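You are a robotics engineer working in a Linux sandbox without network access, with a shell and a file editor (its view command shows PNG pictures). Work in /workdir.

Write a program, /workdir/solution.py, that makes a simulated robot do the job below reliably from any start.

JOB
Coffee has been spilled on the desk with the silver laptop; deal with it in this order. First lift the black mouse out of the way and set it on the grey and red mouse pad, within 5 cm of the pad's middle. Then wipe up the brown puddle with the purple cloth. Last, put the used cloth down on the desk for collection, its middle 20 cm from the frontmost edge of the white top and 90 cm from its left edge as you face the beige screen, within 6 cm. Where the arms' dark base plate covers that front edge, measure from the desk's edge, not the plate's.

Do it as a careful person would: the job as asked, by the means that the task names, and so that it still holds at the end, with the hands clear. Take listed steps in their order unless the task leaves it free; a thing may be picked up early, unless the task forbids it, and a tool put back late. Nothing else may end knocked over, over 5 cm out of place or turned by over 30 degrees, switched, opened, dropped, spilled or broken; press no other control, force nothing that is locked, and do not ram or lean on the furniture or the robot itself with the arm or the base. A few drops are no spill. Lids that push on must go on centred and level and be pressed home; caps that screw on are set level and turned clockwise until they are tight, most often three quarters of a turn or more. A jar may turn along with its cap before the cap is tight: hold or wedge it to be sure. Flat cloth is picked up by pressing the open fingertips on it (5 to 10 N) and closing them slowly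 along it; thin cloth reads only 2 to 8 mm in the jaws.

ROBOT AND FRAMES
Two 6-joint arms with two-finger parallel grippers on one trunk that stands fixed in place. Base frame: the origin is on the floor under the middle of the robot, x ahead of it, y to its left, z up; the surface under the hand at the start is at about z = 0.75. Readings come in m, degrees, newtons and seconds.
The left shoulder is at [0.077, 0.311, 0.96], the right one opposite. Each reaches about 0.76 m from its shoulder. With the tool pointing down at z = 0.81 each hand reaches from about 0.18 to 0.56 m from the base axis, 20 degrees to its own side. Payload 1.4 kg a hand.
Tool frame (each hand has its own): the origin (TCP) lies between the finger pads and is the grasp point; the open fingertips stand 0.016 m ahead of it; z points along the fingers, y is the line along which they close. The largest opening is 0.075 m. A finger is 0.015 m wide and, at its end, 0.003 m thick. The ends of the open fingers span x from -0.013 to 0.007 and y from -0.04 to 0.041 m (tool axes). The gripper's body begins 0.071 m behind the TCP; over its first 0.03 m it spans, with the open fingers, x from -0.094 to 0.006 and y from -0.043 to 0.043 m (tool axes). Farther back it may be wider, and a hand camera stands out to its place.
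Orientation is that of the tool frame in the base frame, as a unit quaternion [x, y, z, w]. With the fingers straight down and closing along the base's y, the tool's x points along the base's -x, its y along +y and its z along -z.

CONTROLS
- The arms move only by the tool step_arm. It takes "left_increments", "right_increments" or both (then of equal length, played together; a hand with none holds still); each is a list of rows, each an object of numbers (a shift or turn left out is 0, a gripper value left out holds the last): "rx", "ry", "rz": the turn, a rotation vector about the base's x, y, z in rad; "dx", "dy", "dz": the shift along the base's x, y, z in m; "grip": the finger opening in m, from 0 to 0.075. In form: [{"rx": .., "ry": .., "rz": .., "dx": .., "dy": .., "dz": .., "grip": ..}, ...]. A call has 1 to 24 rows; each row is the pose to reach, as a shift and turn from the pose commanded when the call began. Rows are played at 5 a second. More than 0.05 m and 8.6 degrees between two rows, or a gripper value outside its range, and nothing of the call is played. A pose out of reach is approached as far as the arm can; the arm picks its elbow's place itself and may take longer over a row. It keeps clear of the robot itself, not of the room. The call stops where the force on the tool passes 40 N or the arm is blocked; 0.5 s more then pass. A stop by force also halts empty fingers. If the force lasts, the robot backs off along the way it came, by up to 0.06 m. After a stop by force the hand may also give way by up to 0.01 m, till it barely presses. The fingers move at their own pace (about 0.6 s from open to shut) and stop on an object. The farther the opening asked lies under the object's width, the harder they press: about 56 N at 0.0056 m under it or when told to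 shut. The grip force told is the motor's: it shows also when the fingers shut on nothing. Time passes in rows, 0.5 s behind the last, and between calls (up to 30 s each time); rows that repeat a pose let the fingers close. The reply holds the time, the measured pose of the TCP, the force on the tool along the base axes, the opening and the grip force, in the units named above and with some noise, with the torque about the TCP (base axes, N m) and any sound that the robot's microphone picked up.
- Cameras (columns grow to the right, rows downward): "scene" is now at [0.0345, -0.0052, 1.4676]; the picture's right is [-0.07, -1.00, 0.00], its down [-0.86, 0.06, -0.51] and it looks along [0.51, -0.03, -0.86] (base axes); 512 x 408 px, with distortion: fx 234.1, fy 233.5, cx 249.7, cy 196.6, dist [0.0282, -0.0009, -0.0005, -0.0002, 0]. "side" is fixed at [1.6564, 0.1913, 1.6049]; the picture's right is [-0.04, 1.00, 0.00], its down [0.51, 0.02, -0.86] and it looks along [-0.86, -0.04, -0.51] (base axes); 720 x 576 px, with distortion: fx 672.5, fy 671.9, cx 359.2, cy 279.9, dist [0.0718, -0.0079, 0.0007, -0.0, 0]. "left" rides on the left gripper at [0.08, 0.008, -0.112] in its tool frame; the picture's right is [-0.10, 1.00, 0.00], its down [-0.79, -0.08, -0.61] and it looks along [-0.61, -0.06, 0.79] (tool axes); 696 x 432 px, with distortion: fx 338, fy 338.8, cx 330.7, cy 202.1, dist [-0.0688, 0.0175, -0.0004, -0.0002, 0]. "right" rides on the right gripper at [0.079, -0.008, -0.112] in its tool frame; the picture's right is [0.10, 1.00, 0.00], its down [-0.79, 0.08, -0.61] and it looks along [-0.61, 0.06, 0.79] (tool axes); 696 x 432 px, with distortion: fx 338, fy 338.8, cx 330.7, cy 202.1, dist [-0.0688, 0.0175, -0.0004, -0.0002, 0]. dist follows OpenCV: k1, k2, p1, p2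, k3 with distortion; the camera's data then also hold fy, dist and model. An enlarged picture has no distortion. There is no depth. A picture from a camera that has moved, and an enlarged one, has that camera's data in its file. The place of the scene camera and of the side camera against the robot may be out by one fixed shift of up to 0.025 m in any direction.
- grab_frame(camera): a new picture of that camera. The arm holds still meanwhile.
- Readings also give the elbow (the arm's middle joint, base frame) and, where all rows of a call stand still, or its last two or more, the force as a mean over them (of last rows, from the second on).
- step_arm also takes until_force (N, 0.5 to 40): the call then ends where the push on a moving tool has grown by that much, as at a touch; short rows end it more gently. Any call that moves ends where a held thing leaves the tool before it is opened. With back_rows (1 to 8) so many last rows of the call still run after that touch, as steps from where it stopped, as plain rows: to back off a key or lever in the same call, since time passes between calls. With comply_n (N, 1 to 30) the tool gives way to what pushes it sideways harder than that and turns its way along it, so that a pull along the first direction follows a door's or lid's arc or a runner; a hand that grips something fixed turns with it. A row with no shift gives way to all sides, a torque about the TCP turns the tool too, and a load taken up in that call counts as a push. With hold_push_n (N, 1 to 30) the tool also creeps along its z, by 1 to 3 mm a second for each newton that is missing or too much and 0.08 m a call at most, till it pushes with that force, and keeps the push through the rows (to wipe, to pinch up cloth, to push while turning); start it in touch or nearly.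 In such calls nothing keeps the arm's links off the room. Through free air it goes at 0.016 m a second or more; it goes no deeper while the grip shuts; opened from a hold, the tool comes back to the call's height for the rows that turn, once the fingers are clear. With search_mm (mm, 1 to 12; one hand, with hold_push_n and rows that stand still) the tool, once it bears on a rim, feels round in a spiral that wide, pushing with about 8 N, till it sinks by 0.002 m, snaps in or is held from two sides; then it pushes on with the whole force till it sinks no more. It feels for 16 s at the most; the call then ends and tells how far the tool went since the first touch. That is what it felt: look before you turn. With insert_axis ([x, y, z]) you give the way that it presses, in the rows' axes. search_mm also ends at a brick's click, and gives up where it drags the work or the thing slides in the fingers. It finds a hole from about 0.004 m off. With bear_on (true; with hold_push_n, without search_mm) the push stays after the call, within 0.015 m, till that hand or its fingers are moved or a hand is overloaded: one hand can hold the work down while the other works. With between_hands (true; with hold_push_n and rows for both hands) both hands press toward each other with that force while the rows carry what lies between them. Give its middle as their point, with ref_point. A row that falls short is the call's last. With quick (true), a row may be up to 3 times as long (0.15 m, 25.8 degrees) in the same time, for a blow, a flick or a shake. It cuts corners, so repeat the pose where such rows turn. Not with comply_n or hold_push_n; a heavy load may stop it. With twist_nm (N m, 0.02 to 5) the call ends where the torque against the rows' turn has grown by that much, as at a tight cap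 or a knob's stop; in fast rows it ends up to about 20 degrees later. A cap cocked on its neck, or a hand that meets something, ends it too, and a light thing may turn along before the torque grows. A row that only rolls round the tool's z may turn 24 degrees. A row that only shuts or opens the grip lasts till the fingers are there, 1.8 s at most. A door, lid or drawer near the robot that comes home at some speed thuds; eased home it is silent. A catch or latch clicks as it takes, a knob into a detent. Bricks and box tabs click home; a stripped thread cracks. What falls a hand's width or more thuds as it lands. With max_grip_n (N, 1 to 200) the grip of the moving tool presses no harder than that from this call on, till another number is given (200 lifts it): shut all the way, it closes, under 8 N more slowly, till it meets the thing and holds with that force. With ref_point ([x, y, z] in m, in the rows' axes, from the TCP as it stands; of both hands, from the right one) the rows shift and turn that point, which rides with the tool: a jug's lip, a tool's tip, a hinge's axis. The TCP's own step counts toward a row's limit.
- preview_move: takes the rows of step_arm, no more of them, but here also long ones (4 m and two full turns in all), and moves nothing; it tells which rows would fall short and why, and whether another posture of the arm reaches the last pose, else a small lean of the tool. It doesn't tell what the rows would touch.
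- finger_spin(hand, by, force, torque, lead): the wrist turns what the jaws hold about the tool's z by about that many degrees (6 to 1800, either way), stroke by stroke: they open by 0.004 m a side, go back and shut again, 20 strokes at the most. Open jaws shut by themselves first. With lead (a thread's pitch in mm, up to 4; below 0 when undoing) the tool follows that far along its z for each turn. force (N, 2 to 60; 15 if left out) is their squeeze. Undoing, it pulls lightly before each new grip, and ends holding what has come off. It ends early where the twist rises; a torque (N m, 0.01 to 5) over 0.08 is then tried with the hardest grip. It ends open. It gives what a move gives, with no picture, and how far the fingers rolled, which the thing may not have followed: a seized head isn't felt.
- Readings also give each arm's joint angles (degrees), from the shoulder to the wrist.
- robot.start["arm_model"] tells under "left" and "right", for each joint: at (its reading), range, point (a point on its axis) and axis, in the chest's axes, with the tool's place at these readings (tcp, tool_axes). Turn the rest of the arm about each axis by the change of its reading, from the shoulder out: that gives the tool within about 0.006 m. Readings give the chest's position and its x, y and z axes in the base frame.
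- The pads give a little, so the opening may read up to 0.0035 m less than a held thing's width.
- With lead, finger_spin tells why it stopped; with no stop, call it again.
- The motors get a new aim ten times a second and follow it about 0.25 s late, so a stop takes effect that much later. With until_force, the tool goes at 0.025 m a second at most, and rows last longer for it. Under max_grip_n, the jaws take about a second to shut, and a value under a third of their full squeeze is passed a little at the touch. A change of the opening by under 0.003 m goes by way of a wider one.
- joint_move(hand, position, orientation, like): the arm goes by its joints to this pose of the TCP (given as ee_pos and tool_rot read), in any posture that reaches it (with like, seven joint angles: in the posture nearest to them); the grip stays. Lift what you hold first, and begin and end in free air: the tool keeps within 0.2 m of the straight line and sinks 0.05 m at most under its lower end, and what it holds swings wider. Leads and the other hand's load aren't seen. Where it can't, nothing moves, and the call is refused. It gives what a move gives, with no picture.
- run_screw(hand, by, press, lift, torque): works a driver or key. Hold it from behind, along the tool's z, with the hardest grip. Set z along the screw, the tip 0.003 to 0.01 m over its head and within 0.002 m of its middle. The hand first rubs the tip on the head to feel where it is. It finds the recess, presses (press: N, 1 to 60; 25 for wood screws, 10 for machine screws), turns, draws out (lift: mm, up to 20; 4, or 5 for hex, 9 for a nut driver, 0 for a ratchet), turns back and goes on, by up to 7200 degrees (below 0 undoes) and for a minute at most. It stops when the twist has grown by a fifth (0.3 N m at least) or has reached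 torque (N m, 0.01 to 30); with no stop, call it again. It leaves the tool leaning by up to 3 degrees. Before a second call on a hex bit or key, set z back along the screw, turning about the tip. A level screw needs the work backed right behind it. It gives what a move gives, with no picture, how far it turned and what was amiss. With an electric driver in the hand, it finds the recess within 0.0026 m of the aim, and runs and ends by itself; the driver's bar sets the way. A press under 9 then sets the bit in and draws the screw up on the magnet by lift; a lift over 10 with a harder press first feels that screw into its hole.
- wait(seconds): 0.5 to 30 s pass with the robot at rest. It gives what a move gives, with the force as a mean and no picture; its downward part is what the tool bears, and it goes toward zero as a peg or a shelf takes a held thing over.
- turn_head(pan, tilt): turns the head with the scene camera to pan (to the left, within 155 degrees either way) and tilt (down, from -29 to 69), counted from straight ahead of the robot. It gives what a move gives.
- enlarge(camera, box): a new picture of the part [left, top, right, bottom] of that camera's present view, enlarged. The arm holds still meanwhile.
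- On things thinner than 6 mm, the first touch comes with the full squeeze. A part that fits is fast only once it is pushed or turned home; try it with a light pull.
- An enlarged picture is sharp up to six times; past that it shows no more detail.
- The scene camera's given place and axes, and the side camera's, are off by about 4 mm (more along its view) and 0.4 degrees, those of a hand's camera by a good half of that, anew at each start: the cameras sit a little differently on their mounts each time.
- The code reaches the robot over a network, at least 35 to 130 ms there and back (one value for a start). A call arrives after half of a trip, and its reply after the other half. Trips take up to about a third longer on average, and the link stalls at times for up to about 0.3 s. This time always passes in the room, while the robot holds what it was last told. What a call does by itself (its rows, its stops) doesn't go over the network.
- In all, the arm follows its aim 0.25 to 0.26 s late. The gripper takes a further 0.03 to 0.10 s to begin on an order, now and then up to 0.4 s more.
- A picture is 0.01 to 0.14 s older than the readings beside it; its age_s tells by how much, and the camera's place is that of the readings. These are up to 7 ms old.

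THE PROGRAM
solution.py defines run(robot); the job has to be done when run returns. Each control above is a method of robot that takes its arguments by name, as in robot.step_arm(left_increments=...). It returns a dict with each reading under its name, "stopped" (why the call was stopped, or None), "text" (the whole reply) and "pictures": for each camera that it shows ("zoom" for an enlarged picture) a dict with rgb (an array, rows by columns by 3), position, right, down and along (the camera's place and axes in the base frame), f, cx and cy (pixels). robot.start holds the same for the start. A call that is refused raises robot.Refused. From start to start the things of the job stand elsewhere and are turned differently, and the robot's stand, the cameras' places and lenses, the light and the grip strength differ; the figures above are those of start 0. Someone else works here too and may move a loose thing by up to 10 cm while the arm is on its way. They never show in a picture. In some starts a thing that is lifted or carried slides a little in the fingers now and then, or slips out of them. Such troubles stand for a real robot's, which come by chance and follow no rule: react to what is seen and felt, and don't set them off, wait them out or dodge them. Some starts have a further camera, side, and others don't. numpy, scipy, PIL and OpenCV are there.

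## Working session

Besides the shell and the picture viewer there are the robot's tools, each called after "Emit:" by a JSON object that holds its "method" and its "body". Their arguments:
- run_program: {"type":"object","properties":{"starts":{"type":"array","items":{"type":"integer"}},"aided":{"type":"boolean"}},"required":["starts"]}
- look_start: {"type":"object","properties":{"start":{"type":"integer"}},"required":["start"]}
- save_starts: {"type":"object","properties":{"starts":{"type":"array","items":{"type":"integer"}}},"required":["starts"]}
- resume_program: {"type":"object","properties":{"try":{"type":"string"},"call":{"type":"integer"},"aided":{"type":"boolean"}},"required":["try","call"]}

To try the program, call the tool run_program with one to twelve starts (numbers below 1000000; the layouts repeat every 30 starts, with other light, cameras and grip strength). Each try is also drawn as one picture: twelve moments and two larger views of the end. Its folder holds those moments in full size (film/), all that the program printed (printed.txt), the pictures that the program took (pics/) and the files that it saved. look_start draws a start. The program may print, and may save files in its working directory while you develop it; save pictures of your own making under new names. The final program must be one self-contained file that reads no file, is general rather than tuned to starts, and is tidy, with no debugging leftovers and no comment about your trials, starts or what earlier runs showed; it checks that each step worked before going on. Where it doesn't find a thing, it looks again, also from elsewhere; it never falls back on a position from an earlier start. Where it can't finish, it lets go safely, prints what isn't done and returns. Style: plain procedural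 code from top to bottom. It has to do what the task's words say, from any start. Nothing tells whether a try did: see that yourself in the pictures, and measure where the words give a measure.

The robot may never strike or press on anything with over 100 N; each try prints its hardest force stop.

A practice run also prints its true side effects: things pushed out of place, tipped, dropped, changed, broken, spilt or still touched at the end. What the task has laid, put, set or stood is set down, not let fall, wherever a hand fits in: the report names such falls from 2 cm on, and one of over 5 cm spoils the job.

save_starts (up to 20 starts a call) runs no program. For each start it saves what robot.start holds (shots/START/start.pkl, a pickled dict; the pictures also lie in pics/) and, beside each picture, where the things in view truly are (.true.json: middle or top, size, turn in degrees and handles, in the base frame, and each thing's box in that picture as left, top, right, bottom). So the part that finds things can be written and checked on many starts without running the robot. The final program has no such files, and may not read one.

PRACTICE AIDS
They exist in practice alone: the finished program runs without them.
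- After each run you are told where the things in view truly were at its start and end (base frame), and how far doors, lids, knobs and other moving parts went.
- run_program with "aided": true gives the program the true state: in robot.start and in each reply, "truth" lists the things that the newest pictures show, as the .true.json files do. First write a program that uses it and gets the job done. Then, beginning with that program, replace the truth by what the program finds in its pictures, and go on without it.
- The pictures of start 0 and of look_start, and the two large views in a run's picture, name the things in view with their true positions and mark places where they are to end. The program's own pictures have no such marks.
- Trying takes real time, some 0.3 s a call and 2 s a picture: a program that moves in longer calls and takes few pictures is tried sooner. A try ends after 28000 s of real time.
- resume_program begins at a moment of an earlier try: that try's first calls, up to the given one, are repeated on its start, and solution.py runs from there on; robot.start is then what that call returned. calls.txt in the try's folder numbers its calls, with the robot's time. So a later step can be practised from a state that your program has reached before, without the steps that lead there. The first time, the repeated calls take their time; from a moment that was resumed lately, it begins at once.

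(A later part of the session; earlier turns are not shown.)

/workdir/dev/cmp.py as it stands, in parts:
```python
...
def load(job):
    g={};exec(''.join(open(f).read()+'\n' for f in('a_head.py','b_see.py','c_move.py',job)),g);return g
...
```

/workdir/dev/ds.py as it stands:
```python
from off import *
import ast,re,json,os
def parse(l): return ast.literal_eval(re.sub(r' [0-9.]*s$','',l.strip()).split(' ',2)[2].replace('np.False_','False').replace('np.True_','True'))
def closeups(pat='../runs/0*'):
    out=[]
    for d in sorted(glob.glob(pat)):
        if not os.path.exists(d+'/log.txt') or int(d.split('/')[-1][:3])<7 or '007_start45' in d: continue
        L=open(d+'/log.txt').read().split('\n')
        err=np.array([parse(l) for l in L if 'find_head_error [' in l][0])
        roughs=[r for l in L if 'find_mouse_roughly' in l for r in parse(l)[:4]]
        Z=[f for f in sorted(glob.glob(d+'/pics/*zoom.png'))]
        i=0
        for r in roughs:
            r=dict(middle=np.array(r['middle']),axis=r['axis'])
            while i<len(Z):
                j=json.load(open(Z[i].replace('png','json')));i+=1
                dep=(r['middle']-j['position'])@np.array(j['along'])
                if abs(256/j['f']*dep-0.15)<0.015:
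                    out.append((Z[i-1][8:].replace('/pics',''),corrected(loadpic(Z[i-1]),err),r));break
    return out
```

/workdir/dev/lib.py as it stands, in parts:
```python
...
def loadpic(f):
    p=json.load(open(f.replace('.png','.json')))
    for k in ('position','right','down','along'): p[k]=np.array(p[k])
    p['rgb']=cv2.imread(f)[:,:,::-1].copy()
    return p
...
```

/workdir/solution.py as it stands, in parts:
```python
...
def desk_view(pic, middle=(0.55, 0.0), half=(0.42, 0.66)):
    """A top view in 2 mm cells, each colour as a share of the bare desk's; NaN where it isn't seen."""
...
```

View /workdir/runs/035_start927/film.png

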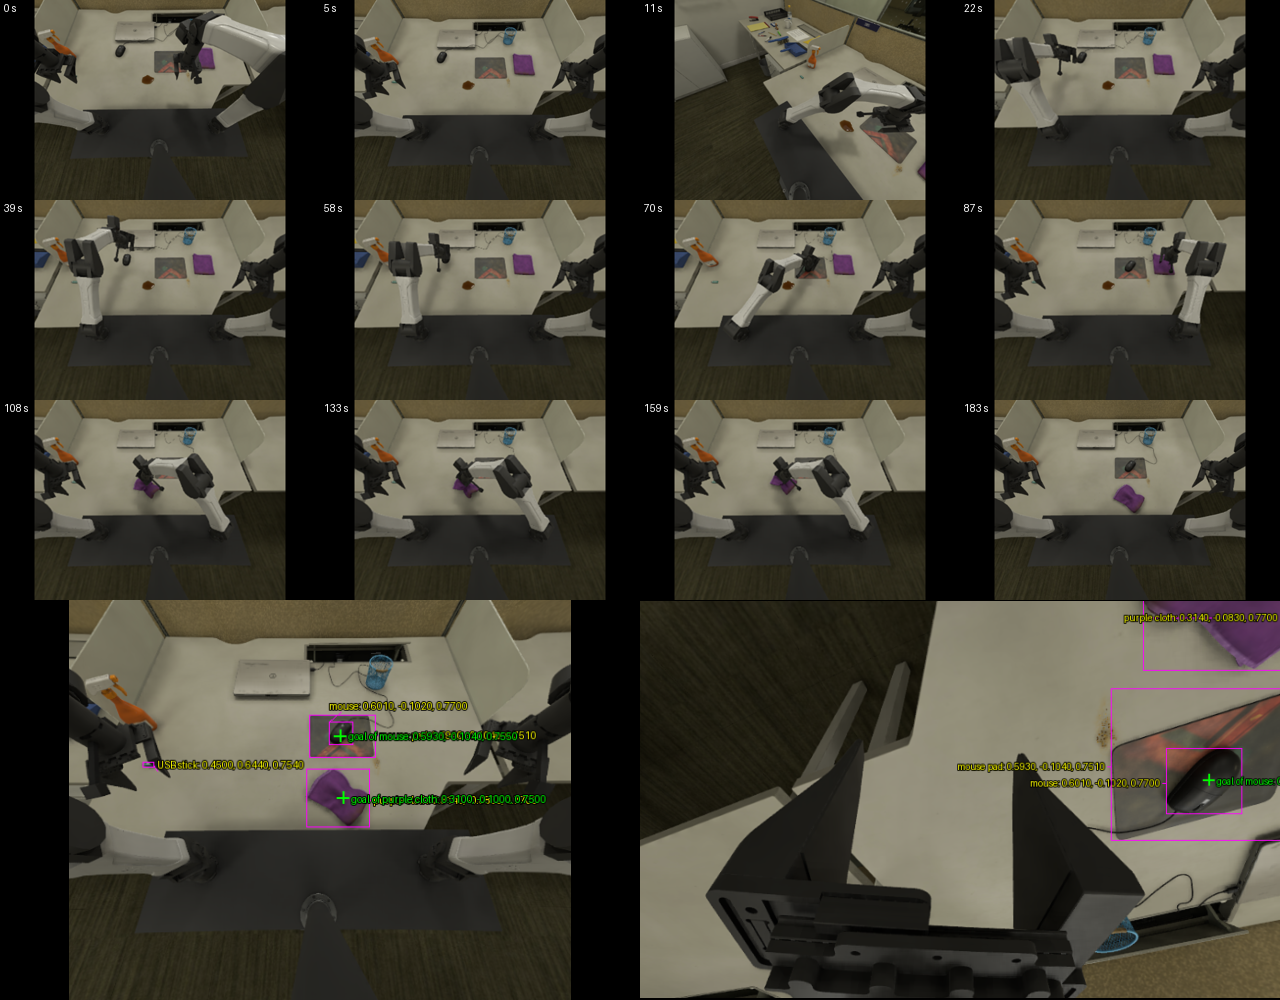

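```bash
cd /workdir/dev; cat > tint2.py <<'E'
from ds import *
rows=[]
for s in (920,921,922,927):
    d=f'../runs/035_start{s}'
    Z=[f for f in sorted(glob.glob(d+'/pics/*zoom.png')) if json.load(open(f.replace('png','json')))['f']<500]
    T=[]
    for f in (Z[0],Z[-1]):
        pic=loadpic(f);pic['arms']=np.zeros((0,3))
        sh,pl=desk_view(pic,(0.52,0.03),(0.3,0.36))
        t=cv2.GaussianBlur(np.nan_to_num(np.log(sh[...,0]/sh[...,2])),(0,0),2)
        a=np.clip(np.nan_to_num(sh)*200,0,255).astype(np.uint8)[::-1,::-1,::-1]
        b=cv2.applyColorMap(np.clip(128+t/0.04*128,0,255).astype(np.uint8)[::-1,::-1],cv2.COLORMAP_JET)
        im=np.ascontiguousarray(np.hstack([a,b]));cv2.putText(im,f'{s} '+f.split('/')[-1],(4,290),0,.6,(0,0,0),2);T.append(im)
    rows.append(np.hstack(T))
cv2.imwrite('/tmp/m2.png',np.vstack(rows))
E
python3 tint2.py; grep -n "open(\|imwrite\|truth\|pickle" ../solution.py
```

```text
(no output)
```

View /tmp/m2.png

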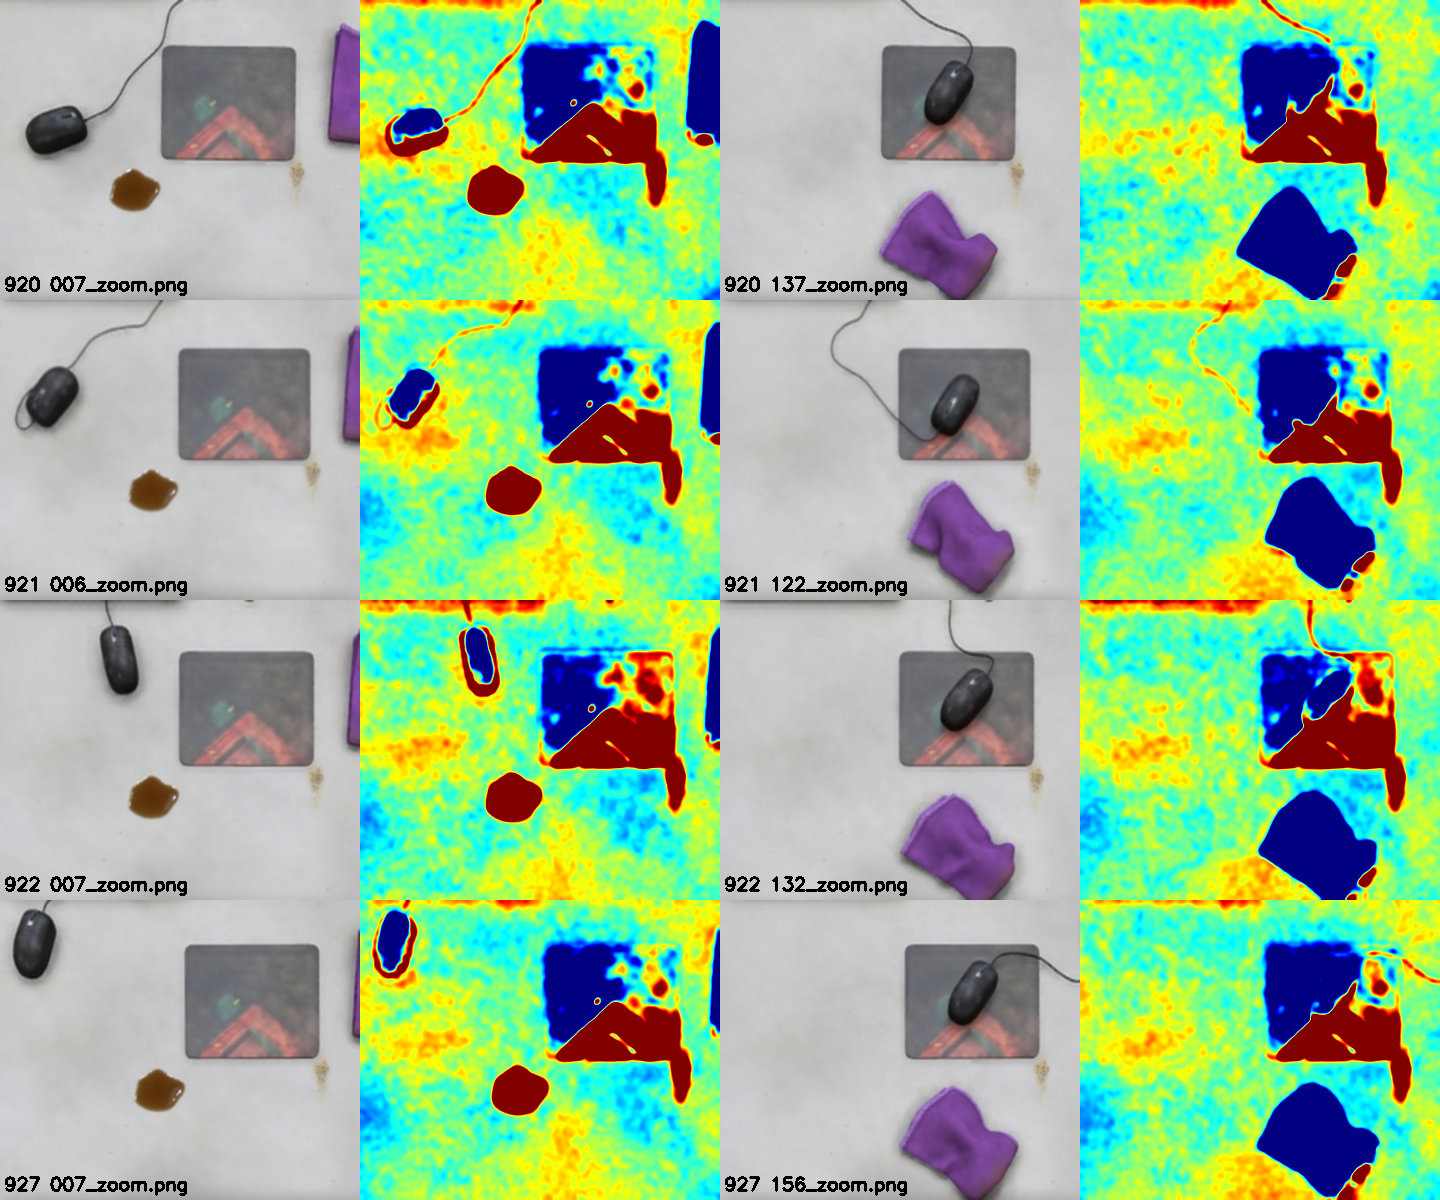

